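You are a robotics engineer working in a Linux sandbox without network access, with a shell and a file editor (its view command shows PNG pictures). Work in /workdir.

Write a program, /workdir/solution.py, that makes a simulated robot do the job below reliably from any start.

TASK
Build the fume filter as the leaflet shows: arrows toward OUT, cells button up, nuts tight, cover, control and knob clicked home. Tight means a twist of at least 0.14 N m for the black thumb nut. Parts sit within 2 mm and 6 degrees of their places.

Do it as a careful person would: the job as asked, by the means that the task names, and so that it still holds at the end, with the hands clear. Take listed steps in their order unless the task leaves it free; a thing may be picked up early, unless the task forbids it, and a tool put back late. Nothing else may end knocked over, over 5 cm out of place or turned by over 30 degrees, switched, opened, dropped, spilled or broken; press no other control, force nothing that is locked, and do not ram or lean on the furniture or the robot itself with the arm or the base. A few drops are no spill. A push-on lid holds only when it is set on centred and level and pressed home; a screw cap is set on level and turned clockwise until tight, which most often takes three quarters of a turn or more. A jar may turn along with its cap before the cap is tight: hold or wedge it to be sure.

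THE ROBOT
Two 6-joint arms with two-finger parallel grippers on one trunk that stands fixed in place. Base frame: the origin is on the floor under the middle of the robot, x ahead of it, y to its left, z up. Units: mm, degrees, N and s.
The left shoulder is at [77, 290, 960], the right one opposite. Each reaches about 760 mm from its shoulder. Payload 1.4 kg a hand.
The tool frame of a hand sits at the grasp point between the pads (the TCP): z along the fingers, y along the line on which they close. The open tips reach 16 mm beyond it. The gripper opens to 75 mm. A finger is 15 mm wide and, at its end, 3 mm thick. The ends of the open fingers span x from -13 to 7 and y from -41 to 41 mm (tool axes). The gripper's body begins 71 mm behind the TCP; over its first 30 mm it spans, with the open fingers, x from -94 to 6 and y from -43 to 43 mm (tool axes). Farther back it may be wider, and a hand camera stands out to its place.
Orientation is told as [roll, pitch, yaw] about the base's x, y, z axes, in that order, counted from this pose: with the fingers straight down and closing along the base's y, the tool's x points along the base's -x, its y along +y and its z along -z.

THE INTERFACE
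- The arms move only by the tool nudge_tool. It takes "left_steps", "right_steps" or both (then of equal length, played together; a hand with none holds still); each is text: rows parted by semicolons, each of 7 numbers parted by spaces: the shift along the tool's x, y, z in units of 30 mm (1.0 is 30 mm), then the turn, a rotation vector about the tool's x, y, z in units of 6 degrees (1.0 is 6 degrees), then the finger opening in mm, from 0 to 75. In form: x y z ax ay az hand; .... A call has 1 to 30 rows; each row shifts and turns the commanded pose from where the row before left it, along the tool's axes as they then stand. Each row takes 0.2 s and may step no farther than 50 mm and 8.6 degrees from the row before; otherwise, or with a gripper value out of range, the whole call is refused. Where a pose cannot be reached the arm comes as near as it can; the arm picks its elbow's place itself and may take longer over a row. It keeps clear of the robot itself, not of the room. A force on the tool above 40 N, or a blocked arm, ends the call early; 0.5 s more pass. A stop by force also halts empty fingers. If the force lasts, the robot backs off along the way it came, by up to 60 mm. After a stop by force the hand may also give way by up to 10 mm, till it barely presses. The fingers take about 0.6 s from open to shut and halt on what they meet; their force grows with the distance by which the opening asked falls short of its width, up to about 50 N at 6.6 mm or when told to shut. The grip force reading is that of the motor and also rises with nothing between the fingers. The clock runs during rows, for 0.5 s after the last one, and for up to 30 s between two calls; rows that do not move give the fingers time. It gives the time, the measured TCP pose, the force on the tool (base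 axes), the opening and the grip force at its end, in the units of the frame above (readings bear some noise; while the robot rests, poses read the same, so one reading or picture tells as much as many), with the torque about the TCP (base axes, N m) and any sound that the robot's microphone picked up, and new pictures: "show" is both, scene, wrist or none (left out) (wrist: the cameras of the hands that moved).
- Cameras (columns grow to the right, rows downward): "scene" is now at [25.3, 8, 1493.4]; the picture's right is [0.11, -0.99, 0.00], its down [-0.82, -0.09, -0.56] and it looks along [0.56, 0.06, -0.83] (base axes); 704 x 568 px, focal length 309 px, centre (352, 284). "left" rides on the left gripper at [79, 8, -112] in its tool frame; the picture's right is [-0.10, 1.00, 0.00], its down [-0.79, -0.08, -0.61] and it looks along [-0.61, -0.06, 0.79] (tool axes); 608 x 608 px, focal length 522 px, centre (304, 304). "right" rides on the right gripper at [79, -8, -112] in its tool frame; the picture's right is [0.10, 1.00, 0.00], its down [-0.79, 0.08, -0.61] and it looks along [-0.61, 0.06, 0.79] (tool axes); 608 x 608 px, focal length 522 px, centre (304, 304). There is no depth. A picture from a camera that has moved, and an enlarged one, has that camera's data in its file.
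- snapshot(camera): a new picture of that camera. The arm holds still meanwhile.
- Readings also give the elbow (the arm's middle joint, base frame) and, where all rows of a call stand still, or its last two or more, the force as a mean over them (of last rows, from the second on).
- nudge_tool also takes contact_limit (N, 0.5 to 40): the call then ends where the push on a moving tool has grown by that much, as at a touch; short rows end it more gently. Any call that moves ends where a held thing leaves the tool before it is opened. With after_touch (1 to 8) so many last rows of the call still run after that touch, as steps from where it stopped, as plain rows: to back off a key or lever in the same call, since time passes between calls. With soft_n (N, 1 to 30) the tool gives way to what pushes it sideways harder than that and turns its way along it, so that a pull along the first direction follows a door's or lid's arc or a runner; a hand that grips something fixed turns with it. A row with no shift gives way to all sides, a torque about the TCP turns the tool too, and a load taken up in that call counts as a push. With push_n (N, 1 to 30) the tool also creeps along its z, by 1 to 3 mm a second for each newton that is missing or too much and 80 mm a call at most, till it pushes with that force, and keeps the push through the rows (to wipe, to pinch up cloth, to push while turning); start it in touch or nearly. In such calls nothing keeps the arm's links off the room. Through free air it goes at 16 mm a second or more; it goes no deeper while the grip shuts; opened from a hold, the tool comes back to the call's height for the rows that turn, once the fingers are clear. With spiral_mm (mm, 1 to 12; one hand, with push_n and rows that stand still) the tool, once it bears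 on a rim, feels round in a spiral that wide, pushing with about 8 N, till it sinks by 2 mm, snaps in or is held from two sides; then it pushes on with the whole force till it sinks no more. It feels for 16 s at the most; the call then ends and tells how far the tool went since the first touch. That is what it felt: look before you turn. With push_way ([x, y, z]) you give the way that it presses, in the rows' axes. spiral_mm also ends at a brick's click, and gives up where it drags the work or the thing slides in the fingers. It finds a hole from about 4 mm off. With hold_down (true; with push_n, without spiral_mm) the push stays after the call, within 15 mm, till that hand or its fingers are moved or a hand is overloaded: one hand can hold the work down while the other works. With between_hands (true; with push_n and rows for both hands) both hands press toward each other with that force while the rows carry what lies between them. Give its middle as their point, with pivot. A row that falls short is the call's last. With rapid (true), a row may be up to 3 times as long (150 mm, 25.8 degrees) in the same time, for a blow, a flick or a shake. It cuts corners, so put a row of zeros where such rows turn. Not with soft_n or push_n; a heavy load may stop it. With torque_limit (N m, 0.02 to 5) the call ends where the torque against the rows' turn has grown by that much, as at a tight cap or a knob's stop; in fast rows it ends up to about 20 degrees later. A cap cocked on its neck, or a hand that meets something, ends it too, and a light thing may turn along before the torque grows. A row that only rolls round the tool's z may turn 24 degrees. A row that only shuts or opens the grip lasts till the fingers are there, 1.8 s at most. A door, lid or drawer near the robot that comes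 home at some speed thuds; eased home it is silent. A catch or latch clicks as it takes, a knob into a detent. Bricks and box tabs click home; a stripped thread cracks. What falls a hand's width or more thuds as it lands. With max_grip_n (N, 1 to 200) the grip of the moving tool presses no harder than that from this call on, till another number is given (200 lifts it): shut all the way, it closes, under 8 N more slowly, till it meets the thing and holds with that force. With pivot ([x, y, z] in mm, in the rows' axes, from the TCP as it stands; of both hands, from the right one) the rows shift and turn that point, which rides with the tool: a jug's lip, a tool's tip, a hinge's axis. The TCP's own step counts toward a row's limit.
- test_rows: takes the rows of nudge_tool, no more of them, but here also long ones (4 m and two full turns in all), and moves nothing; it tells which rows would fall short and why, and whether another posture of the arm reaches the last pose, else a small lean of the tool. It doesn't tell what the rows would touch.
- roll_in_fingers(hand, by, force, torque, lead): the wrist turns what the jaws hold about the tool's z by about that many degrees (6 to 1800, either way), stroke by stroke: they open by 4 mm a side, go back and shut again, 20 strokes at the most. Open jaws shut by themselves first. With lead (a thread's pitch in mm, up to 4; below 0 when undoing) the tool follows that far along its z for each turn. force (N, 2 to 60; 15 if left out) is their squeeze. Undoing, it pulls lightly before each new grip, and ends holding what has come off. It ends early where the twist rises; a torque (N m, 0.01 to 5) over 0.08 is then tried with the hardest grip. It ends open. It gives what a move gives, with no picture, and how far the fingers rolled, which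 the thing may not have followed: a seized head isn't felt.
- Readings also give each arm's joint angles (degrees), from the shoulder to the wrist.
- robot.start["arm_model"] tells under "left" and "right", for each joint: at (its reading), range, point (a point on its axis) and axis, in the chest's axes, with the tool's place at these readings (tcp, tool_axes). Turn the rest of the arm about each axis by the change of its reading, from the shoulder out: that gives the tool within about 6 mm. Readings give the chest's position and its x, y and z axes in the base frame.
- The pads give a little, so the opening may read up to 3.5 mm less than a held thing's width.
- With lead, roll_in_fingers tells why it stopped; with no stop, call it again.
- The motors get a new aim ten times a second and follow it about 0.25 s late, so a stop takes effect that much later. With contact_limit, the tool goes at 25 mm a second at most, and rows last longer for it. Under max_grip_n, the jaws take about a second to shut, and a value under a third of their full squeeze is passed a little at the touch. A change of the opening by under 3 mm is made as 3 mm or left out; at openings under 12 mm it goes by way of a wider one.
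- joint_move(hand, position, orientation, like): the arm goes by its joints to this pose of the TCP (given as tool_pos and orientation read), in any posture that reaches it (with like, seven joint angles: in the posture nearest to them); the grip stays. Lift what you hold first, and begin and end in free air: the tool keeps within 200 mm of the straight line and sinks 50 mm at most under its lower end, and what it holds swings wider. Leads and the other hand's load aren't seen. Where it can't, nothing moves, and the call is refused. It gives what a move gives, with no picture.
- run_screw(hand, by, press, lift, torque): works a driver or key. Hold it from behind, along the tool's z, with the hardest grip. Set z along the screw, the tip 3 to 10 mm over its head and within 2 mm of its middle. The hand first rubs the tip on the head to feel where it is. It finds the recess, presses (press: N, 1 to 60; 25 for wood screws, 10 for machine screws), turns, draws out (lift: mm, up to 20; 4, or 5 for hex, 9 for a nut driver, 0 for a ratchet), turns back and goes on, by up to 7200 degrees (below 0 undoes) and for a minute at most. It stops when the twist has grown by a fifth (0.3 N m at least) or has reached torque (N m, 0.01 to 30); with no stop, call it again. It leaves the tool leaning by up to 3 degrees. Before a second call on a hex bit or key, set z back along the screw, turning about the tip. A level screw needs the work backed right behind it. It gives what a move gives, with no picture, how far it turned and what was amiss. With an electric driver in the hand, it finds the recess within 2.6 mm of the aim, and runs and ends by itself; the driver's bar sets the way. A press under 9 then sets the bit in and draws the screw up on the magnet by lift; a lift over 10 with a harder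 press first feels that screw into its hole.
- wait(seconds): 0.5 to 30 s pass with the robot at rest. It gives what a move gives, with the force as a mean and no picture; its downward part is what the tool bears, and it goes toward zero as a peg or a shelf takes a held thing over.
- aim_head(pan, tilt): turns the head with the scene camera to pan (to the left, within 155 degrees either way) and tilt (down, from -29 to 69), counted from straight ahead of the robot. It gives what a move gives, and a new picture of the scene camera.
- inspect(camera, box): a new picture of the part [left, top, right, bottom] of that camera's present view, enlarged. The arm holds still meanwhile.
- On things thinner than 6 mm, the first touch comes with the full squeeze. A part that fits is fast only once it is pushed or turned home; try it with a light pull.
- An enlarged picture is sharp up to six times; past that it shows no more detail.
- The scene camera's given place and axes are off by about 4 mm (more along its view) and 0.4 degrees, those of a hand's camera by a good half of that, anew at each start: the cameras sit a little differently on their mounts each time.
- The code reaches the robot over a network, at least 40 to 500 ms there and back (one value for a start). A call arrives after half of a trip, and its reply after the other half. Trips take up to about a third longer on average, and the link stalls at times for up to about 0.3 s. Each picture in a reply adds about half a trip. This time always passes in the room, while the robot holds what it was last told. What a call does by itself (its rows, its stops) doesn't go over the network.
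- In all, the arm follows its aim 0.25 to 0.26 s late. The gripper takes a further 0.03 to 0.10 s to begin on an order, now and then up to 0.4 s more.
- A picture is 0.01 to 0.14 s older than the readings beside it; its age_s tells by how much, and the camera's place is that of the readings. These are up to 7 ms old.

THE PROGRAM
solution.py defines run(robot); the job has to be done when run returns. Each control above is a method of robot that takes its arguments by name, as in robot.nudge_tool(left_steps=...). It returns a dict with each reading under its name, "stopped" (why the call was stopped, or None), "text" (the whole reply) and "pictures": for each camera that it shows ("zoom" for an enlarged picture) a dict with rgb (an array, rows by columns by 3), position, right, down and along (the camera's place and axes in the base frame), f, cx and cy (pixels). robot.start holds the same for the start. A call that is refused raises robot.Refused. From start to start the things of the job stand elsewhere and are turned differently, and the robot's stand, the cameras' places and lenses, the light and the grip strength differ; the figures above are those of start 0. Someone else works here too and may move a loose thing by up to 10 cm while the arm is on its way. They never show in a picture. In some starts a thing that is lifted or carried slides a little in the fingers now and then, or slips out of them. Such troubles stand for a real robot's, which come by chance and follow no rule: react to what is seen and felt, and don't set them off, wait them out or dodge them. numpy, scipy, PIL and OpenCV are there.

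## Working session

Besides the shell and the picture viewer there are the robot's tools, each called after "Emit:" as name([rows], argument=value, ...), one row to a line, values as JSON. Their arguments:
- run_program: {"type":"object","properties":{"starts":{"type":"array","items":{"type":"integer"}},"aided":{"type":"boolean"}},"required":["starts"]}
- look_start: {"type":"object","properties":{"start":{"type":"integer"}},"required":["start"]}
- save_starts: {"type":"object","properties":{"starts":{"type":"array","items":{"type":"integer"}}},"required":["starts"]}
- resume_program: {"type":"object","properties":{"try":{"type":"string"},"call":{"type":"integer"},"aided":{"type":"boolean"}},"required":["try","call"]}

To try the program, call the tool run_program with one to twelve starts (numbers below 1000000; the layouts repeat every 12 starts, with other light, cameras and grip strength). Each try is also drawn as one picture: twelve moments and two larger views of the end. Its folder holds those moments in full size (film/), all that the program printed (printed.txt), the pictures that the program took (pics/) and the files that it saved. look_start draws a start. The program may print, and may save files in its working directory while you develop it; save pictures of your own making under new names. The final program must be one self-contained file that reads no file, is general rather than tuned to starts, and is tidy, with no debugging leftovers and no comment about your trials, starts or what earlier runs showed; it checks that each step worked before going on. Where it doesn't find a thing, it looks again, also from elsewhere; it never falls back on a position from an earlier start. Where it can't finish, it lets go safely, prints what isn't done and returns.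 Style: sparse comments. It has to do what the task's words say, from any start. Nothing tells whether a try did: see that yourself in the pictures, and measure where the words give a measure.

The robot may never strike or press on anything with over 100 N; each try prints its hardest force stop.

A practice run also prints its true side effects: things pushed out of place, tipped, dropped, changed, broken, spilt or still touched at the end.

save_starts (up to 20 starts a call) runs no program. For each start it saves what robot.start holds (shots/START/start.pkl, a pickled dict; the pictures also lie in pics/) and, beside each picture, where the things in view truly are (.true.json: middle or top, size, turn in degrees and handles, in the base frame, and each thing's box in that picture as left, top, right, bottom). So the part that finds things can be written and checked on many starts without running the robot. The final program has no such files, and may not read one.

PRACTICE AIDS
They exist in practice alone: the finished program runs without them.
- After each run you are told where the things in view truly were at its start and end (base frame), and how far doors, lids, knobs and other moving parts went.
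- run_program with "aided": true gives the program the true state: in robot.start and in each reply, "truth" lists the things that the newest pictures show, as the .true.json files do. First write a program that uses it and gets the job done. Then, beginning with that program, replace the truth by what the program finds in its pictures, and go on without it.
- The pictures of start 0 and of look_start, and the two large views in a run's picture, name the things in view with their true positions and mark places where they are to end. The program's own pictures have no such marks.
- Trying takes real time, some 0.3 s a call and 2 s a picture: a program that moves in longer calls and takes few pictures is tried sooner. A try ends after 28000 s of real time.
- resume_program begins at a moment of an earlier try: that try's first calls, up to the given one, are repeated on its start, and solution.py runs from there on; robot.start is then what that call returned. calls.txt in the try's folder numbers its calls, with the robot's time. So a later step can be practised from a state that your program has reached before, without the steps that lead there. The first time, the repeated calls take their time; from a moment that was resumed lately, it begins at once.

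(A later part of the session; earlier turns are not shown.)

```bash
cd /workdir && cat src/e_arm.py
```

```text
# ---------------------------------------------------------------- the arms

DOWN = np.diag([-1.0, 1.0, -1.0, 1.0])
TOOL = DOWN @ shift(44, 0, 166.3)
LIMITS = np.array([[-70, -30, 30, -80, 12, -112], [95, 100, 150, 84, 168, 112]])
TIP = 16
SAG, PLAY = np.array([0, 0.35, -0.2, 0.1, 0, 0]), np.array([0.4, 1.4, 0.65, 0.65, 0.7, 0.6])
STIFFNESS = np.array([80, 80, 80, 10, 10, 10]) * 1000 * DEG ** 2
# joint zeros, tool mount, stand, sag of the joints that bear weight, and what holds only near the last look
ERRORS = np.r_[[1.5] * 6, [2.0] * 3, [0.5] * 3, [6.0] * 3, [0.5] * 3, [1.5] * 4, [1.2] * 3, [0.3] * 3]


def finger_shape(s):
    cuts = ((TIP, -6, 3), (-13, -28, 7.5), (-34, -52, 16), (-44, -66, 20), (-65, -66, 20))
    return Shape([Solid([(x, s * y, z) for z, back, t in piece for x in (back, 7) for y in (0, t)], step=3)
                  for piece in (cuts[:2], cuts[1:])])


def finger_outline(s):
    inner = [(4.5, 0, 15), (-4.9, 0, 15), (-11.5, 0, 8.2), (-20.4, 0, -2.8), (-27, 0, -13.8)]
    outer = [(6.5, s * y, z) for y, z in ((2, 15.2), (3.4, 8.2), (5.3, -2.8), (7.2, -12.8), (14.3, -29.8))]
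    shape = finger_shape(s)
    shape.solids = []
    shape.edges = np.vstack([stroke(a, b, -UP, -UP, step=1.5) for line in (inner, outer)
                             for a, b in zip(line, line[1:])])
    return shape


FINGERS = [finger_shape(s) for s in (1, -1)]
PALM = Shape([block(101, 116, -85, -65, -43.5, step=6), block(68, 68, -200, -85, -44, step=6)])
CAMERA = Shape([block(44, 44, -32, -1, step=5)])


def links(sign, q):
    T, out = shift(60, 300 * sign, 960), []
    for step, axis, a in (((0, 0, 0), 2, -sign * q[0]), ((20, 0, 0), 1, q[1]), ((0, 0, 264), 1, q[2] - 90),
                          ((245, 0, 60), 1, q[3] - 90), ((0, 0, -74), 0, sign * (q[4] - 90)),
                          ((0, 0, 0), 2, sign * q[5])):
        T = T @ shift(*step) @ turn(axis, a)
        out.append(T)
    return out


def forward(sign, q):
    return links(sign, q)[-1] @ TOOL


def backward(sign, T):
    """Joint angles for a tool pose, with the elbow stretched where it is out of reach."""
    W = T @ inv(TOOL)
    w = W[:3, 3] - (60, 300 * sign, 960)
    swing = bearing(w)
    M = turn(2, -swing) @ W
    pitch = np.arctan2(M[0, 2], M[2, 2])
    x, z = np.hypot(*w[:2]) - 20 + 74 * np.sin(pitch), w[2] + 74 * np.cos(pitch)
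    fore = np.hypot(245, 60)
    bend = np.arccos(np.clip((x * x + z * z - 264 ** 2 - fore ** 2) / (2 * 264 * fore), -1, 1))
    shoulder = np.arctan2(x, z) - np.arctan2(fore * np.sin(bend), 264 + fore * np.cos(bend))
    elbow = bend + np.arctan2(60, 245)
    return np.array([-sign * swing * DEG, shoulder, elbow, pitch + np.pi - shoulder - elbow,
                     np.pi / 2 - sign * np.arcsin(np.clip(M[1, 2], -1, 1)),
                     sign * np.arctan2(M[1, 0], M[1, 1])]) / DEG


def jacobian(sign, q, point):
    """Shift of the point (mm) and turn (degrees) for a degree of each joint."""
    frames = links(sign, q)
    axes = np.array([s * T[:3, k] for T, k, s in zip(frames, (2, 1, 1, 1, 0, 2), (-sign, 1, 1, 1, sign, sign))])
    return np.r_[DEG * np.cross(axes, point - np.array([T[:3, 3] for T in frames])).T, axes.T]


def within(q, margin=0):
    return ((q > LIMITS[0] + margin) & (q < LIMITS[1] - margin)).all()


class Arm:
    """Poses given to an arm are true ones: it learns how its readings err and how its joints lag."""

    def __init__(self, robot, side):
        self.robot, self.side, self.sign = robot, side, 1 if side == 'left' else -1
        self.hand = Node(np.eye(4), None, PALM, 2)
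        self.fingers = [Node(np.eye(4), self.hand, shape, 1) for shape in FINGERS]
        self.error, self.doubt, self.last_look = np.zeros(len(ERRORS)), np.diag(ERRORS ** 2), np.zeros(6)
        self.landings = [(np.zeros(6), np.zeros(6))] * 4
        self.load, self.held, self.origin, self.slipped = None, 0, None, False
        self.force, self.sounds, self.twists, self.parked = 200, '', [0.09] * 3, False
        self.read(robot.start)
        self.aim, self.opening = self.reading, min(self.gap, 75)
        self.camera = Node(inv(self.reading) @ camera_frame(robot.start['pictures'][side]), self.hand, CAMERA)

    # what the readings mean

    @property
    def clicked(self):
        return 'snap' in self.sounds

    def read(self, reply):
        self.reply, self.gap = reply, reply[self.side + '_opening']
        R = Rotation.from_euler('xyz', reply[self.side + '_orientation'], degrees=True).as_matrix()
        self.reading = frame(R, reply[self.side + '_tool_pos']) @ DOWN
        self.q = backward(self.sign, self.reading)
        self.hand.T = self.pose(self.q)
        for s, finger in zip((1, -1), self.fingers):
            finger.T = shift(0, s * self.gap / 2, 0)

    def nearness(self, q):
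        return np.exp(-(norm(q - self.last_look) / 40) ** 2)

    def error_map(self, q, near):
        T = forward(self.sign, q)
        J = jacobian(self.sign, q, T[:3, 3])
        stand = np.eye(6)
        stand[:3, 3:] = DEG * np.cross(np.eye(3), T[:3, 3] - (450, 0, 800)).T
        weight = -jacobian(self.sign, q, apply(T, (-30, 0, -110)))[2] / (DEG * np.array([1, 400, 250, 100, 100, 1]))
        return np.c_[J, np.kron(np.eye(2), T[:3, :3]), stand, (J * weight)[:, 1:5], near * np.eye(6)]

    def misreading(self, q):
        return self.error_map(q, self.nearness(q)) @ self.error

    def pose(self, q):
        return moved(forward(self.sign, q), self.misreading(q))

    def joints(self, T, rounds=2):
        q = backward(self.sign, T)
        for _ in range(rounds):
            q = backward(self.sign, moved(T, -self.misreading(q)))
        return q

    def expect(self):
        """The covariance of the hand's pose before a look from here."""
        keep = np.r_[np.ones(len(ERRORS) - 6), [0.97 * self.nearness(self.q)] * 6]
        self.error, self.last_look = self.error * keep, self.q
        self.doubt = self.doubt * np.outer(keep, keep) + np.diag((1 - keep ** 2) * ERRORS ** 2)
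        self.hand.T = self.pose(self.q)
        H = self.error_map(self.q, 1)
        return H @ self.doubt @ H.T

    def learn(self, covariance):
        """Takes the hand's pose as a look has just measured it."""
        H = self.error_map(self.q, 1)
        S = H @ self.doubt @ H.T
        gain = self.doubt @ H.T @ np.linalg.inv(S)
        self.error = self.error + gain @ (offset(self.reading, self.hand.T) - H @ self.error)
        self.doubt = self.doubt - gain @ (S - covariance) @ gain.T

    def view(self, around=None, width=0):
        """A picture of the hand camera; enlarged, if a point and a width in mm are given."""
        if around is None:
            reply = self.robot.snapshot(camera=self.side)
            picture = reply['pictures'][self.side]
            self.wide = View(picture, self.camera)
        else:
            u, depth = self.wide.project(around)
            half = np.clip(width / 2 * self.wide.f / depth, 55, 300)
            u = np.clip(u, half, self.wide.size - half)
            reply = self.robot.inspect(camera=self.side, box=np.r_[u - half, u + half].tolist())
            picture = reply['pictures']['zoom']
        self.sounds += str(reply.get('heard', ''))
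        return self.wide if around is None else View(picture, self.camera)

    def wake(self):
        """Measures how the camera sits on the hand."""
        self.relax()
        self.grip(75)
        reply = self.call('nudge_tool', show='wrist', **{self.side + '_steps': '0 0 0 0 0 0 75'})
        picture = reply['pictures'][self.side]
        self.camera.T = told = inv(self.reading) @ camera_frame(picture)
        view = View(picture, self.camera)
        edges = [Node(f.T, self.hand, finger_outline(s)) for s, f in zip((1, -1), self.fingers)]
        samples = [view.normals(e, view.contour(e, [])) for e in edges]
        miss, _ = view.best_shift(np.vstack([s[1] for s in samples]), np.vstack([s[2] for s in samples]), 28)
        self.camera.T = told @ shift(*(-miss * 140 / view.f), 0)
        fit([view], edges, {self.camera: [2] * 3 + [0.2] * 3}, [], (1.5, 1.5, 1, 0.7, 0.5, 0.4), {self.camera: told})

    # the hand's room

    def body(self, T=None, opening=None):
        """The hand's pieces; at another pose and opening, if given."""
        if T is None:
            return self.fingers + [self.hand]
        return [Node(T @ shift(0, s * opening / 2, 0), shape=f) for s, f in zip((1, -1), FINGERS)] + [
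            Node(T, shape=PALM), Node(T @ self.camera.T, shape=CAMERA)]

    def lowest(self, T):
        pieces = self.body(T, self.gap) + ([Node(T @ self.load.T, shape=self.load.shape)] if self.load else [])
        return min(apply(n.T, n.shape.corners)[:, 2].min() for n in pieces)

    def leaning(self, T, elbow=34):
        """Joint angles for T, with the hand leant outward as far as the reach demands."""
        q = self.joints(T)
        T = moved(T, -self.misreading(q))
        axis = np.r_[0, 0, 0, -links(self.sign, q)[0][:3, 1]]
        low, high = 0, 45
        while (q[2] < elbow or q[3] > LIMITS[1, 3] or low) and high - low > 0.02:
            q = backward(self.sign, moved(T, axis * (lean := (low + high) / 2)))
            low, high = (lean, high) if q[2] < elbow or q[3] > LIMITS[1, 3] else (max(low, 1e-6), lean)
        return q

    # moving

    def call(self, name, **arguments):
        reply = getattr(self.robot, name)(**arguments)
        self.read(reply)
        self.sounds += str(reply.get('heard', ''))
        self.slipped = bool(self.load) and (self.slipped or 'left the tool' in str(reply['stopped'])
                                            or self.gap < self.held - 3)
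        if reply['stopped'] or name == 'joint_move':
            self.aim = self.reading
        return reply

    def send(self, aims, **options):
        """Plays commanded poses as rows."""
        rows, last = [], self.aim
        for T in aims:
            x = offset(last, T)
            n = int(max(norm(x[:3]) / 45, norm(x[3:]) / 8)) + 1
            for k in range(n):
                A = moved(last, x * k / n)[:3, :3]
                rows.append((moved(last, x * (k + 1) / n), np.r_[x[:3] @ A / 30, x[3:] @ A / 6] / n))
            last = T
        for i in range(0, len(rows), 30):
            text = '; '.join(' '.join(f'{v:.5f}' for v in (*row, self.opening)) for _, row in rows[i:i + 30])
            self.aim = rows[i:i + 30][-1][0]
            if stop := self.call('nudge_tool', **{self.side + '_steps': text}, **options)['stopped']:
                raise Changed(stop)

    def lag(self, q, way):
        """Where the joints come to rest beside their command, after moving that way."""
        weights = np.array([np.exp(-(norm(q - at) / 25) ** 2) + 0.04 for at, _ in self.landings])
        return SAG - way * PLAY + weights @ np.array([miss for _, miss in self.landings]) / weights.sum()

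    def leads(self, start, path, way, pace=5):
        """Commands that take the joints from start along the path; they jump the play where a joint turns back."""
        aims = []
        for q in path:
            step = q - start
            if (turned := np.sign(step) * (abs(step) > 0.06)).tolist() != way.tolist():
                way = turned
                aims.append(start - self.lag(start, way))
            n = int(abs(step).max() / pace) + 1
            aims += [start + step * (k + 1) / n - self.lag(q, way) for k in range(n)]
            start = q
        return aims

    def follow(self, aims, **options):
        self.send([forward(self.sign, q) for q in aims + aims[-1:] * 2], **options)

    def glide(self, path, pace=5, **options):
        self.follow(self.leads(self.q, path, np.full(6, np.nan), pace), **options)

    def line(self, T, pace=8, **options):
        start, elbow = self.hand.T, min(self.q[2] - 0.5, self.joints(T)[2] - 0.5, 34)
        x = offset(start, T)
        n = int(max(norm(x[:3]) / pace, norm(x[3:]) / 4)) + 1
        self.glide([self.leaning(moved(start, x * (k + 1) / n), max(elbow, 26)) for k in range(n)], **options)

    def rise(self, h):
        self.line(raised(self.hand.T, h), 12)

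    def travel(self, T, floor, near=0):
        """Goes over to T with nothing of the hand or its load lower than floor on the way."""
        def aloft(A):
            return raised(A, max(floor - self.lowest(A), 0))

        if (h := floor - self.lowest(self.hand.T)) > 4:
            self.rise(h)
        self.relax()
        start, end = self.q, self.leaning(aloft(T))
        n = int(abs(end - start).max() / 14) + 1
        if abs(end - start).max() > near:
            self.glide([self.leaning(aloft(self.pose(start + (end - start) * (k + 1) / n))) for k in range(n)], 7)

    def come_down(self, T, drop):
        """Comes straight down on T. Each joint first takes up its play, so that it lands the same each time."""
        n = int(np.ceil(drop / 8))
        elbow = np.clip(self.joints(T)[2] - 3, 26, 34)
        path = np.array([self.leaning(raised(T, drop * k / n), elbow) for k in range(n, -1, -1)])
        way = np.array([-1, 1, 1 if path[-1, 2] > path[-2, 2] else -1, -1, -1, -1])
        start = path[0] - 2 * way
        aims = self.leads(self.q, [start], np.zeros(6)) + [q - self.lag(path[-1], way) for q in (start, *path)]
        self.follow(aims)
        self.call('wait', seconds=0.5)  # the joints creep a little after a move
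        self.landings.append((self.q, np.clip(self.q - aims[-1] - SAG + way * PLAY, -1.5, 1.5)))

    def sink(self, h):
        """Carries a descent on by h, with the joints lagging as they do now."""
        n = int(abs(h) / 8) + 1
        lead = backward(self.sign, self.aim) - self.q
        self.follow([self.joints(raised(self.hand.T, -h * (k + 1) / n)) + lead for k in range(n)])

    def push(self):
        """The downward push that the hand reads, with the joints' friction."""
        return self.reply.get(self.side + '_mean force', self.reply[self.side + '_wrist_force'])[2]

    def sink_to(self, z, slack, force=10):
        """Sinks to that height, pressing only lightly on what is in the way. Tells whether it got there."""
        short, free = 0, self.push()
        while (h := self.hand.T[2, 3] - z) > slack and short < 7 and self.push() < free + force:
            step = min(h + min(short, 3), 14)
            self.sink(step)
            short += max(self.hand.T[2, 3] - z - h + step, 0.3)
        return h <= slack

    def pressing(self, q, force):
        """How far the command has to lie beside q for the fingertips to press straight down."""
        return -force * jacobian(self.sign, q, apply(forward(self.sign, q), (0, 0, TIP)))[2] / STIFFNESS

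    def bear(self, q, point, force):
        """Presses straight down at the point, from the joint angles q."""
        lead = -force * jacobian(self.sign, q, point - self.hand.T[:3, 3] + self.reading[:3, 3])[2] / STIFFNESS
        start, end = backward(self.sign, self.aim), q + lead - SAG + PLAY * np.tanh(lead)
        self.follow([start + (end - start) * k / 3 for k in (1, 2, 3)])

    def upright(self, centre, roll):
        """The hand pointing straight down, rolled against the way that the arm stretches."""
        return shift(*centre) @ turn(2, bearing(centre - (60, 300 * self.sign, 0)) + roll) @ DOWN

    def roll(self):
        return wrap(bearing(self.hand.T[:3, 0]) - bearing(self.upright(self.hand.T[:3, 3], 0)[:3, 0]))

    def unwind(self, centre, to):
        """Rolls the open hand back about its TCP."""
        rolls = np.linspace(self.roll(), to, int(abs(to - self.roll()) / 7.9) + 2)[1:]
        self.glide([self.joints(self.upright(centre, a)) for a in rolls], 9)

    def twist(self):
        """The clockwise twist that the hand gives, beyond the wrist's own friction."""
        readings, idle = [self.reply[self.side + '_ft_torque'][2]], np.median(self.twists)
        if readings[0] > idle + 0.05:
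            readings += [self.call('wait', seconds=0.5)[self.side + '_ft_torque'][2] for _ in range(3)]
        self.twists.append(np.mean(readings))
        return self.twists[-1] - idle

    def wring(self, centre, end, torque, loaded):
        """Rolls clockwise to the end or up to the torque, by small steps once the twist rises. It presses down
        meanwhile, so that the work does not turn along. Returns the greatest twist and the angle rolled."""
        start, roll, most, small = self.roll(), self.roll(), 0, 0
        while roll > end and most < torque and small < 7:
            loaded = loaded or most > 0.07
            rolls = [roll - 4.5] if loaded else np.linspace(roll, max(roll - 27, end), 5)[1:]
            aims = [self.joints(self.upright(centre, a)) for a in rolls]
            self.follow([q - SAG + self.pressing(q, 18 if loaded else 11) for q in aims])
            roll, most, small = rolls[-1], max(most, self.twist()), small + loaded
            dbg.say('  wring', roll, self.twists[-1], most, backward(self.sign, self.aim)[5] - self.q[5], self.hand.T[:3, 3] - centre, self.gap) if most > 0.05 or roll <= end else None  #D
        self.relax()
        return most, start - roll

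    def press(self, point, most, clicks):
        """Presses down ever harder, till it clicks or the hand slides off."""
        def bear(force):
            try:
                self.bear(self.q, point(), force)
            except Changed:  # a part that gives way all at once can set off the force stop
                if self.slipped:
                    raise

        start = self.hand.T
        for force in np.linspace(5, most, int(np.ceil(most / 5))):
            bear(force)
            dbg.say('   press', force, offset(start, self.hand.T)[:3], self.reply.get(self.side + '_mean force'))  #D
            if clicks and self.clicked or norm(offset(start, self.hand.T)[:2]) > 3 + 0.25 * force:
                break
        bear(0)

    def seek(self, width, force=8):
        """Feels round for the hole that the load belongs in."""
        self.call('nudge_tool', push_n=force, spiral_mm=width, push_way=(-self.hand.T[2, :3]).tolist(),
                  **{self.side + '_steps': f'0 0 0 0 0 0 {self.opening}'})
        self.relax()

    def relax(self):
        """Brings the command into line with the readings."""
        try:
            self.call('joint_move', hand=self.side, position=self.reply[self.side + '_tool_pos'],
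                      orientation=self.reply[self.side + '_orientation'])
        except self.robot.Refused:
            self.send([self.reading])

    def grip(self, opening, force=None):
        self.opening = float(np.clip(opening, 0, 75))
        self.force = force or self.force
        self.send([self.aim], max_grip_n=self.force)
        self.send([self.aim] * 2)

    def park(self, floor):
        self.travel(shift(250, 80 + 420 * self.sign, 960) @ turn(2, 10 + 20 * self.sign) @ DOWN, floor)
        self.parked = True
```

```bash
cd /workdir && ls runs/049_start159 | grep -E '_(107[5-9]|108|109|110)' ; ls runs/049_start159/pics | grep -E '^(107[5-9]|108|109|110)'; cat dev/grid.py
```

```text
k_1075.pkl
k_1090.pkl
k_1099.pkl
k_1109.pkl
l_1075.jpg
l_1090.jpg
l_1091.jpg
l_1099.jpg
l_1109.jpg
s_1106.jpg
v_1106.pkl
1075_right.json
1075_right.png
1090_right.json
1090_right.png
1093_right.json
1093_right.png
1096_right.json
1096_right.png
1104_right.json
1104_right.png
1107_right.json
1107_right.png
1108_zoom.json
1108_zoom.png
import sys,cv2,numpy as np
def grid(files,cols,w=None,crop=None,out='/tmp/m.jpg'):
    ims=[]
    for f in files:
        im=cv2.imread(f) if isinstance(f,str) else f
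        if crop: h,ww=im.shape[:2]; im=im[int(h*(.5-crop/2)):int(h*(.5+crop/2)),int(ww*(.5-crop/2)):int(ww*(.5+crop/2))]
        if w: im=cv2.resize(im,(w,im.shape[0]*w//im.shape[1]),interpolation=cv2.INTER_AREA if w<im.shape[1] else cv2.INTER_CUBIC)
        if isinstance(f,str): cv2.putText(im,f.split('start')[-1][:-4],(3,12),0,.4,(0,255,255))
        ims.append(im)
    H=max(i.shape[0] for i in ims); W=max(i.shape[1] for i in ims)
    ims=[cv2.copyMakeBorder(i,0,H-i.shape[0],0,W-i.shape[1],0) for i in ims]
    while len(ims)%cols: ims.append(ims[0]*0)
    cv2.imwrite(out,np.vstack([np.hstack(ims[i:i+cols]) for i in range(0,len(ims),cols)]),[1,90])
if __name__=='__main__': grid(sys.argv[4:],int(sys.argv[1]),int(sys.argv[2]),float(sys.argv[3]))
```

```bash
cd /workdir && python dev/grid.py 2 560 1 runs/049_start159/l_1075.jpg runs/049_start159/l_1090.jpg runs/049_start159/l_1091.jpg runs/049_start159/l_1099.jpg
```

```text
(no output)
```

View /tmp/m.jpg

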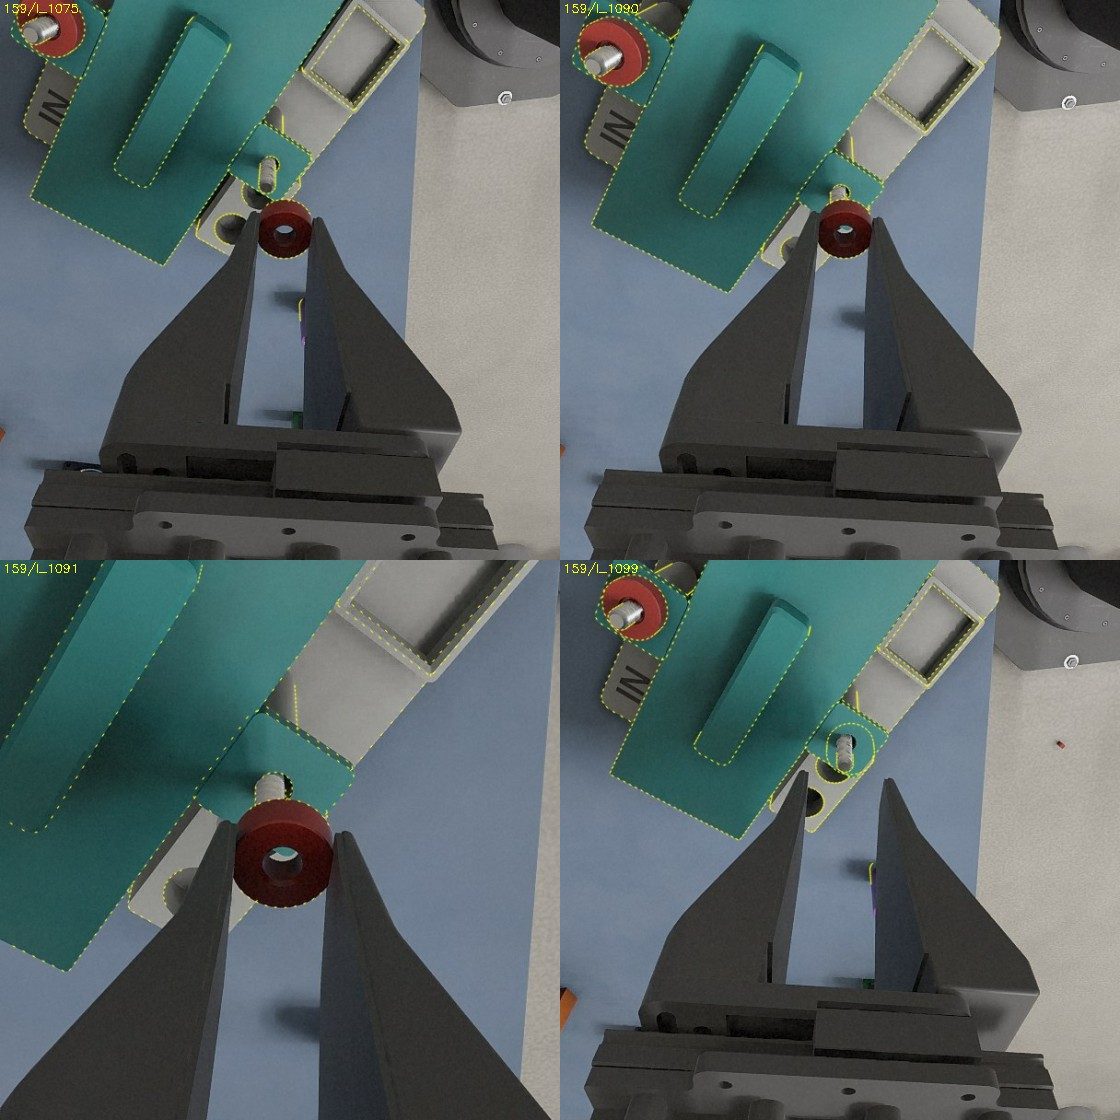

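```bash
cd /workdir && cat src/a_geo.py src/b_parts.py
```

```text
"""Builds the fume filter: finds the parts by colour and outline, brings the base within
reach, and sets each part in by the hand cameras, checking every step."""
import itertools
from types import SimpleNamespace

import cv2
import numpy as np
from scipy.linalg import block_diag
from scipy.spatial import ConvexHull
from scipy.spatial.transform import Rotation

DEG = np.pi / 180
UP = np.array([0.0, 0.0, 1.0])
norm = np.linalg.norm


class Changed(Exception):
    """Things are not where they were thought to be."""


class Failed(Exception):
    """The job cannot be finished."""


# ---------------------------------------------------------------- frames

def frame(R=None, p=(0, 0, 0)):
    T = np.eye(4)
    if R is not None:
        T[:3, :3] = R
    T[:3, 3] = p
    return T


def shift(x, y, z):
    return frame(p=(x, y, z))


def turn(axis, degrees):
    i, j = (axis + 1) % 3, (axis + 2) % 3
    T = np.eye(4)
    T[i, i] = T[j, j] = np.cos(degrees * DEG)
    T[j, i] = np.sin(degrees * DEG)
    T[i, j] = -T[j, i]
    return T


def inv(T):
    return frame(T[:3, :3].T, -T[:3, :3].T @ T[:3, 3])


def apply(T, P):
    return np.asarray(P, float) @ T[:3, :3].T + T[:3, 3]


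def moved(T, x):
    """T shifted by x[:3] and turned about its own origin by x[3:] (degrees, outer axes)."""
    return frame(cv2.Rodrigues(np.asarray(x[3:], float) * DEG)[0] @ T[:3, :3], T[:3, 3] + x[:3])


def offset(A, B):
    """The x with moved(A, x) == B."""
    return np.r_[B[:3, 3] - A[:3, 3], Rotation.from_matrix(B[:3, :3] @ A[:3, :3].T).as_rotvec() / DEG]


def raised(T, h):
    return shift(0, 0, h) @ T


def levelled(T):
    """T turned by the least that makes one of its axes upright."""
    k = abs(T[2, :3]).argmax()
    up = T[:3, k] * np.sign(T[2, k])
    axis = np.cross(up, UP)
    return moved(T, np.r_[0, 0, 0, axis * angle(up, UP) / (norm(axis) + 1e-12)])


def leans(T):
    return abs(T[2, :3]).max() < np.cos(3 * DEG)


def angle(a, b):
    return np.arccos(np.clip(a @ b / (norm(a) * norm(b)), -1, 1)) / DEG


def bearing(v):
    return np.arctan2(v[1], v[0]) / DEG


def wrap(a, period=360):
    return (a + period / 2) % period - period / 2


# ---------------------------------------------------------------- shapes

class Solid:
    """A convex piece. Its edge samples are rows of point, tangent, two face normals, sharpness."""

    def __init__(self, points, crease=0.5, step=2.5):
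        hull = ConvexHull(points)
        eq = hull.equations
        self.corners = hull.points[hull.vertices]
        self.planes = np.unique(eq.round(5), axis=0)
        self.mid = (self.corners.min(0) + self.corners.max(0)) / 2
        self.radius = norm(self.corners - self.mid, axis=1).max()
        rows = [np.zeros((0, 13))]
        for i, k in itertools.product(range(len(eq)), range(3)):
            j = hull.neighbors[i, k]
            fold = eq[i, :3] @ eq[j, :3]
            if j > i and fold < 0.9999:
                a, b = hull.points[np.delete(hull.simplices[i], k)]
                if norm(b - a) > 1.45 or fold < 0.95 and norm(b - a) > 0.5:
                    rows.append(stroke(a, b, eq[i, :3], eq[j, :3], fold < crease, step))
        self.edges = np.vstack(rows)


def stroke(a, b, n1=UP, n2=UP, sharp=True, step=2.5):
    a, b = np.array(a, float), np.array(b, float)
    n = max(1, round(norm(b - a) / step))
    rest = np.r_[(b - a) / norm(b - a), n1, n2, sharp]
    return np.c_[a + np.outer((np.arange(n) + 0.5) / n, b - a), np.tile(rest, (n, 1))]


def outline(points):
    return np.vstack([stroke(a, b) for a, b in zip(points, np.roll(points, 1, 0))])


def circle(r, z, x=0, y=0, n=32):
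    a = np.arange(n) * 2 * np.pi / n
    return np.c_[x + 1.003 * r * np.cos(a), y + 1.003 * r * np.sin(a), np.full(n, z)]


def rect(w, d, z, x=0, y=0, r=0):
    arc = np.linspace(0, 90, 4 if r > 2 else 2 if r else 1)
    return np.array([(x + sx * (w / 2 - r) + r * np.cos((a + 90 * k) * DEG),
                      y + sy * (d / 2 - r) + r * np.sin((a + 90 * k) * DEG), z)
                     for k, (sx, sy) in enumerate(((1, 1), (-1, 1), (-1, -1), (1, -1))) for a in arc])


def block(w, d, z0, z1, x=0, y=0, top=0, foot=0, r=0, **kw):
    levels = ((z0, foot), (z0 + foot, 0), (z1 - top, 0), (z1, top))
    return Solid(np.vstack([rect(w - 2 * c, d - 2 * c, z, x, y, max(r - c, 0)) for z, c in levels]), **kw)


def drum(r, z0, z1, x=0, y=0, top=0, foot=0, n=32, **kw):
    levels = ((z0, foot), (z0 + foot, 0), (z1 - top, 0), (z1, top))
    return Solid(np.vstack([circle(r - c, z, x, y, n) for z, c in levels]), **kw)


class Shape:
    def __init__(self, solids, marks=()):
        self.solids = solids
        self.edges = np.vstack([s.edges for s in solids] + list(marks))
        self.corners = np.vstack([s.corners for s in solids])
        self.low, self.high = self.corners.min(0), self.corners.max(0)
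        self.mid = (self.low + self.high) / 2
        self.radius = norm(self.corners - self.mid, axis=1).max()

    def hides(self, eye, P, grow):
        """Which of the points P lie behind the shape, swollen by grow, as seen from eye."""
        d = P - eye
        length = norm(d, axis=1)
        out = np.zeros(len(P), bool)

        def passing(piece, among):
            c = piece.mid - eye
            t = np.clip(d[among] @ c / length[among], 0, length[among])
            return among[c @ c - 2 * t * (d[among] @ c) / length[among] + t * t < (piece.radius + abs(grow)) ** 2]

        near = passing(self, np.arange(len(P)))
        for s in self.solids if len(near) else ():
            k = passing(s, near)
            rate = d[k] @ s.planes[:, :3].T
            t = (grow - s.planes[:, :3] @ eye - s.planes[:, 3]) / np.where(abs(rate) < 1e-9, 1e-9, rate)
            enter = np.where(rate <= -1e-9, t, 0).max(1)
            leave = np.where(rate > -1e-9, t, 1).min(1)
            out[k] |= enter < np.minimum(leave, 1)
        return out

    def distance(self, P, within=25.0):
        """A lower bound of each point's distance from the shape, cut off at within."""
        out = np.full(len(P), within)
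        near = np.flatnonzero(((P > self.low - within) & (P < self.high + within)).all(1))
        for s in self.solids if len(near) else ():
            out[near] = np.minimum(out[near], (P[near] @ s.planes[:, :3].T + s.planes[:, 3]).max(1))
        return out


class Node:
    """A frame that rides on its parent: a hand, a finger, a camera or a part."""

    def __init__(self, T, parent=None, shape=None, grow=-0.2):
        self.T, self.parent, self.shape, self.grow = T, parent, shape, grow

    @property
    def world(self):
        return self.T if self.parent is None else self.parent.world @ self.T

    def chain(self):
        return [self] + (self.parent.chain() if self.parent else [])

    def attach(self, parent):
        self.T = self.world if parent is None else inv(parent.world) @ self.world
        self.parent = parent


# ---------------------------------------------------------------- the kit

CHANNEL, POST, FLOOR, NUT_HOME = 10, 42, 6, 75.2
RIBS = (-66.3, -52.5, -36.7, -8.9, 9.9, 28.7, 52.5, 66.3)
SLOTS = [(a + b) / 2 for a, b in zip(RIBS, RIBS[1:])]
HOLDER, SOCKET = (-42, -47), (44, -46)


def base_shape():
    solids = [block(150, 126, 2, FLOOR, top=0.5, foot=0.3, r=6, step=4),
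              block(56.1, 28.1, 5, 21, *HOLDER, top=0.3, r=1.4),
              block(35.4, 29.6, 5, 12.2, *SOCKET, top=0.8)]
    marks = [outline(rect(31, 24.9, 12.2, *SOCKET))]
    for s in (1, -1):
        solids += [block(135.5, 4.4, 5, 27, 0, CHANNEL + s * 27.7, top=1.1, step=4),
                   drum(6, 5, 56.6, 0, CHANNEL + s * POST, top=0.6, n=20),
                   drum(3, 55, 80, 0, CHANNEL + s * POST, top=1.2, n=12)]
        solids += [block(2.8, 6.7, 5, 26, x, CHANNEL + s * 24.65, top=1.0, step=5) for x in RIBS]
        marks.append(outline(circle(9.3, 21, HOLDER[0] + 13 * s, HOLDER[1])))
    return Shape(solids, marks)


def panel_shape(t, corner=1.0):
    face = rect(50, 50, 0, r=corner)
    return Shape([Solid([(x, y, z) for x in (-t / 2, t / 2) for y, z, _ in face], crease=0.75)])


def hood_shape():
    solids = [block(136, 60, 6.5, 9.5, top=0.4), block(60, 14, 8, 23.5, top=1.5, r=2)]
    for s in (1, -1):
        solids += [block(136, 3, -23.5, 6.5, 0, s * 28.5), block(24, 25, 6.5, 9.5, 0, s * 41.5, r=1.5)]
    return Shape(solids, [outline(circle(3.5, 9.5, 0, s * POST, 16)) for s in (1, -1)])


class Badge:
    """A pattern on one face that tells poses with the same outline apart. rate judges the tones at its points."""

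    def __init__(self, x, y, z, normal, turns, rate):
        self.points = np.stack(np.broadcast_arrays(x, y, z), -1).astype(float)
        self.normal, self.turns, self.rate = np.array(normal), turns, rate


def agreement(tone, bright):
    tone, bright = tone.mean(-1), bright - bright.mean()
    return (tone * bright).mean() / (bright.std() * np.hypot(tone.std(), 0.05))


def stripes(tone):
    across, along = (tone.mean((k, 2)).std() for k in (0, 1))
    return (across - along) / (across + along + 0.03)


U, V = np.meshgrid(*[np.linspace(-1, 1, 15)] * 2)
ROLLS, FLIP = [turn(0, a) @ turn(2, b) for a in (0, 90, -90, 180) for b in (0, 180)], [np.eye(4), turn(0, 180)]
ARROW = abs(V) < np.where(U > -0.14, 0.82 - 0.78 * U, 0.37)
ARROWS = {t: Badge(0.42 * t * U, 9 * V, 25, UP, ROLLS, lambda tone: agreement(tone, ARROW)) for t in (20, 24)}
BARS = Badge(5, 12 * U, 12 * V, (1, 0, 0), ROLLS[:4], stripes)
BUTTON = Badge(4 * U, 4 * V, 17, UP, FLIP, lambda tone: 1 - abs(tone.mean((0, 1)) @ (-1.2, 2.4, -1.2)))
BORE = Badge(5.5 * U, 5.5 * V, -7, -UP, FLIP, lambda tone: agreement(tone, np.hypot(U, V) > 0.55))


class Kind:
    """axes: about which of x, y, z it may be turned half round and stay the same."""

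    def __init__(self, name, shape, colour, axes='', is_round=False, squeeze=20, bite=11, handle=None, badge=None):
        self.name, self.shape, self.colour, self.is_round = name, shape, colour, is_round
        self.squeeze, self.bite, self.badge = squeeze, bite, badge
        self.twins = [np.eye(4)] + [turn('xyz'.index(a), 180) for a in axes]
        self.size = shape.high - shape.low
        self.handle = np.array(handle or (shape.mid, self.size / 2), float)


BASE = Kind('base', base_shape(), 'grey', '', False, 50, 16, ((0, CHANNEL - POST, 42), (6, 6, 14.6)))
GRILLE = Kind('grille', panel_shape(10), 'slate', 'z', badge=BARS)
DUST = Kind('dust filter', panel_shape(12), 'green', 'z')
PLEATED = Kind('pleated filter', panel_shape(24), 'blue', badge=ARROWS[24])
CARBON = Kind('carbon cartridge', panel_shape(15), 'orange', 'z')
FAN = Kind('fan', panel_shape(20, 1.8), 'black', bite=9, badge=ARROWS[20])
CELL = Kind('cell', Shape([drum(9, -17, 17, top=0.6, foot=0.6)], [outline(circle(7.6, 17, n=24))]),
            'purple', '', True, 25, 13, badge=BUTTON)
COVER = Kind('cell cover', Shape([block(53, 27, -12, 12, top=1, r=1.6)]), 'yellow', 'z', squeeze=30)
CONTROL = Kind('speed control', Shape([block(30, 24, -10, 10, top=0.8, foot=0.5, r=0.8),
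                                       drum(5, 9, 11, n=16), drum(3, 10, 20, top=1, n=12)]),
               'navy', 'z', squeeze=30, bite=9, handle=((0, 0, 0), (15, 12, 10)))
HOOD = Kind('hood', hood_shape(), 'teal', 'z', squeeze=45, handle=((0, 0, 16.5), (30, 7, 7)))
RING = Kind('damper ring', Shape([drum(9, -4, 4, top=0.5, foot=0.5)]), 'red', 'x', True, 12, 6)
NUT = Kind('thumb nut', Shape([drum(11, -6.5, 6.5, top=0.4, foot=0.4)], [outline(circle(4.2, 6.5, n=16))]),
           'black', 'x', True, bite=9)
KNOB = Kind('knob', Shape([drum(10.1, -7, 7, top=1.1, foot=0.3)]), 'orange', '', True, 30, 9, badge=BORE)
PLINTH, APRON = Shape([block(150, 126, 0, 80, r=6, step=4)]), Shape([block(210, 186, 0, 80, step=8)])
PANELS = (GRILLE, DUST, PLEATED, CARBON, FAN)


class Step:
    """Heights over the seat. entry: where the part meets its guide. caught: from where it is not lifted again.
    grip: from where it has to be pressed. drop: from where it may be let go. slack: up to where it looks home."""

    def __init__(self, kind, place, entry, grip=0, drop=0, lean=22, clicks=False, caught=None, slack=3):
        self.kind, self.seat, self.entry, self.caught = kind, shift(*place), entry, caught or entry - 2.7
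        self.grip, self.drop, self.lean, self.clicks, self.slack = grip, drop, lean, clicks, slack

    def covers(self, other):
        point = other.seat[:3, 3] - self.seat[:3, 3]
        return point[2] < 0 and self.kind.shape.hides(point + 200 * UP, point[None], 0)[0]


STEPS = [Step(kind, (SLOTS[slot], CHANNEL, FLOOR + 25), 20, drop=14, lean=32)
         for kind, slot in ((GRILLE, 0), (GRILLE, 6), (DUST, 1), (PLEATED, 2), (CARBON, 3), (CARBON, 4), (FAN, 5))]
STEPS += [Step(CELL, (HOLDER[0] + x, HOLDER[1], FLOOR + 17), 15) for x in (13, -13)]
STEPS += [Step(COVER, (*HOLDER, 33), 19, 2, clicks=True),
          Step(CONTROL, (*SOCKET, FLOOR + 10), 6.2, 1.5, clicks=True),
          Step(HOOD, (0, CHANNEL, 50.1), 29.5, lean=38, caught=18, slack=4.5)]
STEPS += [Step(RING, (0, CHANNEL + y, 65), 19, caught=5) for y in (POST, -POST)]
STEPS += [Step(NUT, (0, CHANNEL + y, 80.6), 5.9, lean=5, slack=4.5) for y in (POST, -POST)]
STEPS += [Step(KNOB, (*SOCKET, 34), 9, 4, clicks=True)]


class Part(Node):
    def __init__(self, kind, T):
        super().__init__(T, None, kind.shape)
        self.kind, self.step, self.seat, self.vouched, self.merit = kind, None, None, False, 0
        self.tight, self.twists = kind is not NUT, []
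        self.votes = [(0.0, A) for A in kind.badge.turns] if kind.badge else []


def resting(kind, R, x, y, table):
    """The pose of a part that lies on the table, turned by R."""
    T = frame(R[:3, :3], (x, y, table))
    return T if kind is BASE else raised(T, table - apply(T, kind.shape.corners)[:, 2].min())


def settled(kind, T, table):
    """Where a part comes to rest that is let go with its lowest edge on the table."""
    edge = kind.shape.corners[apply(T, kind.shape.corners)[:, 2].argmin()]
    x, y, _ = T[:3, 3] + apply(T, edge) - apply(levelled(T), edge)
    return resting(kind, levelled(T), x, y, table)
```

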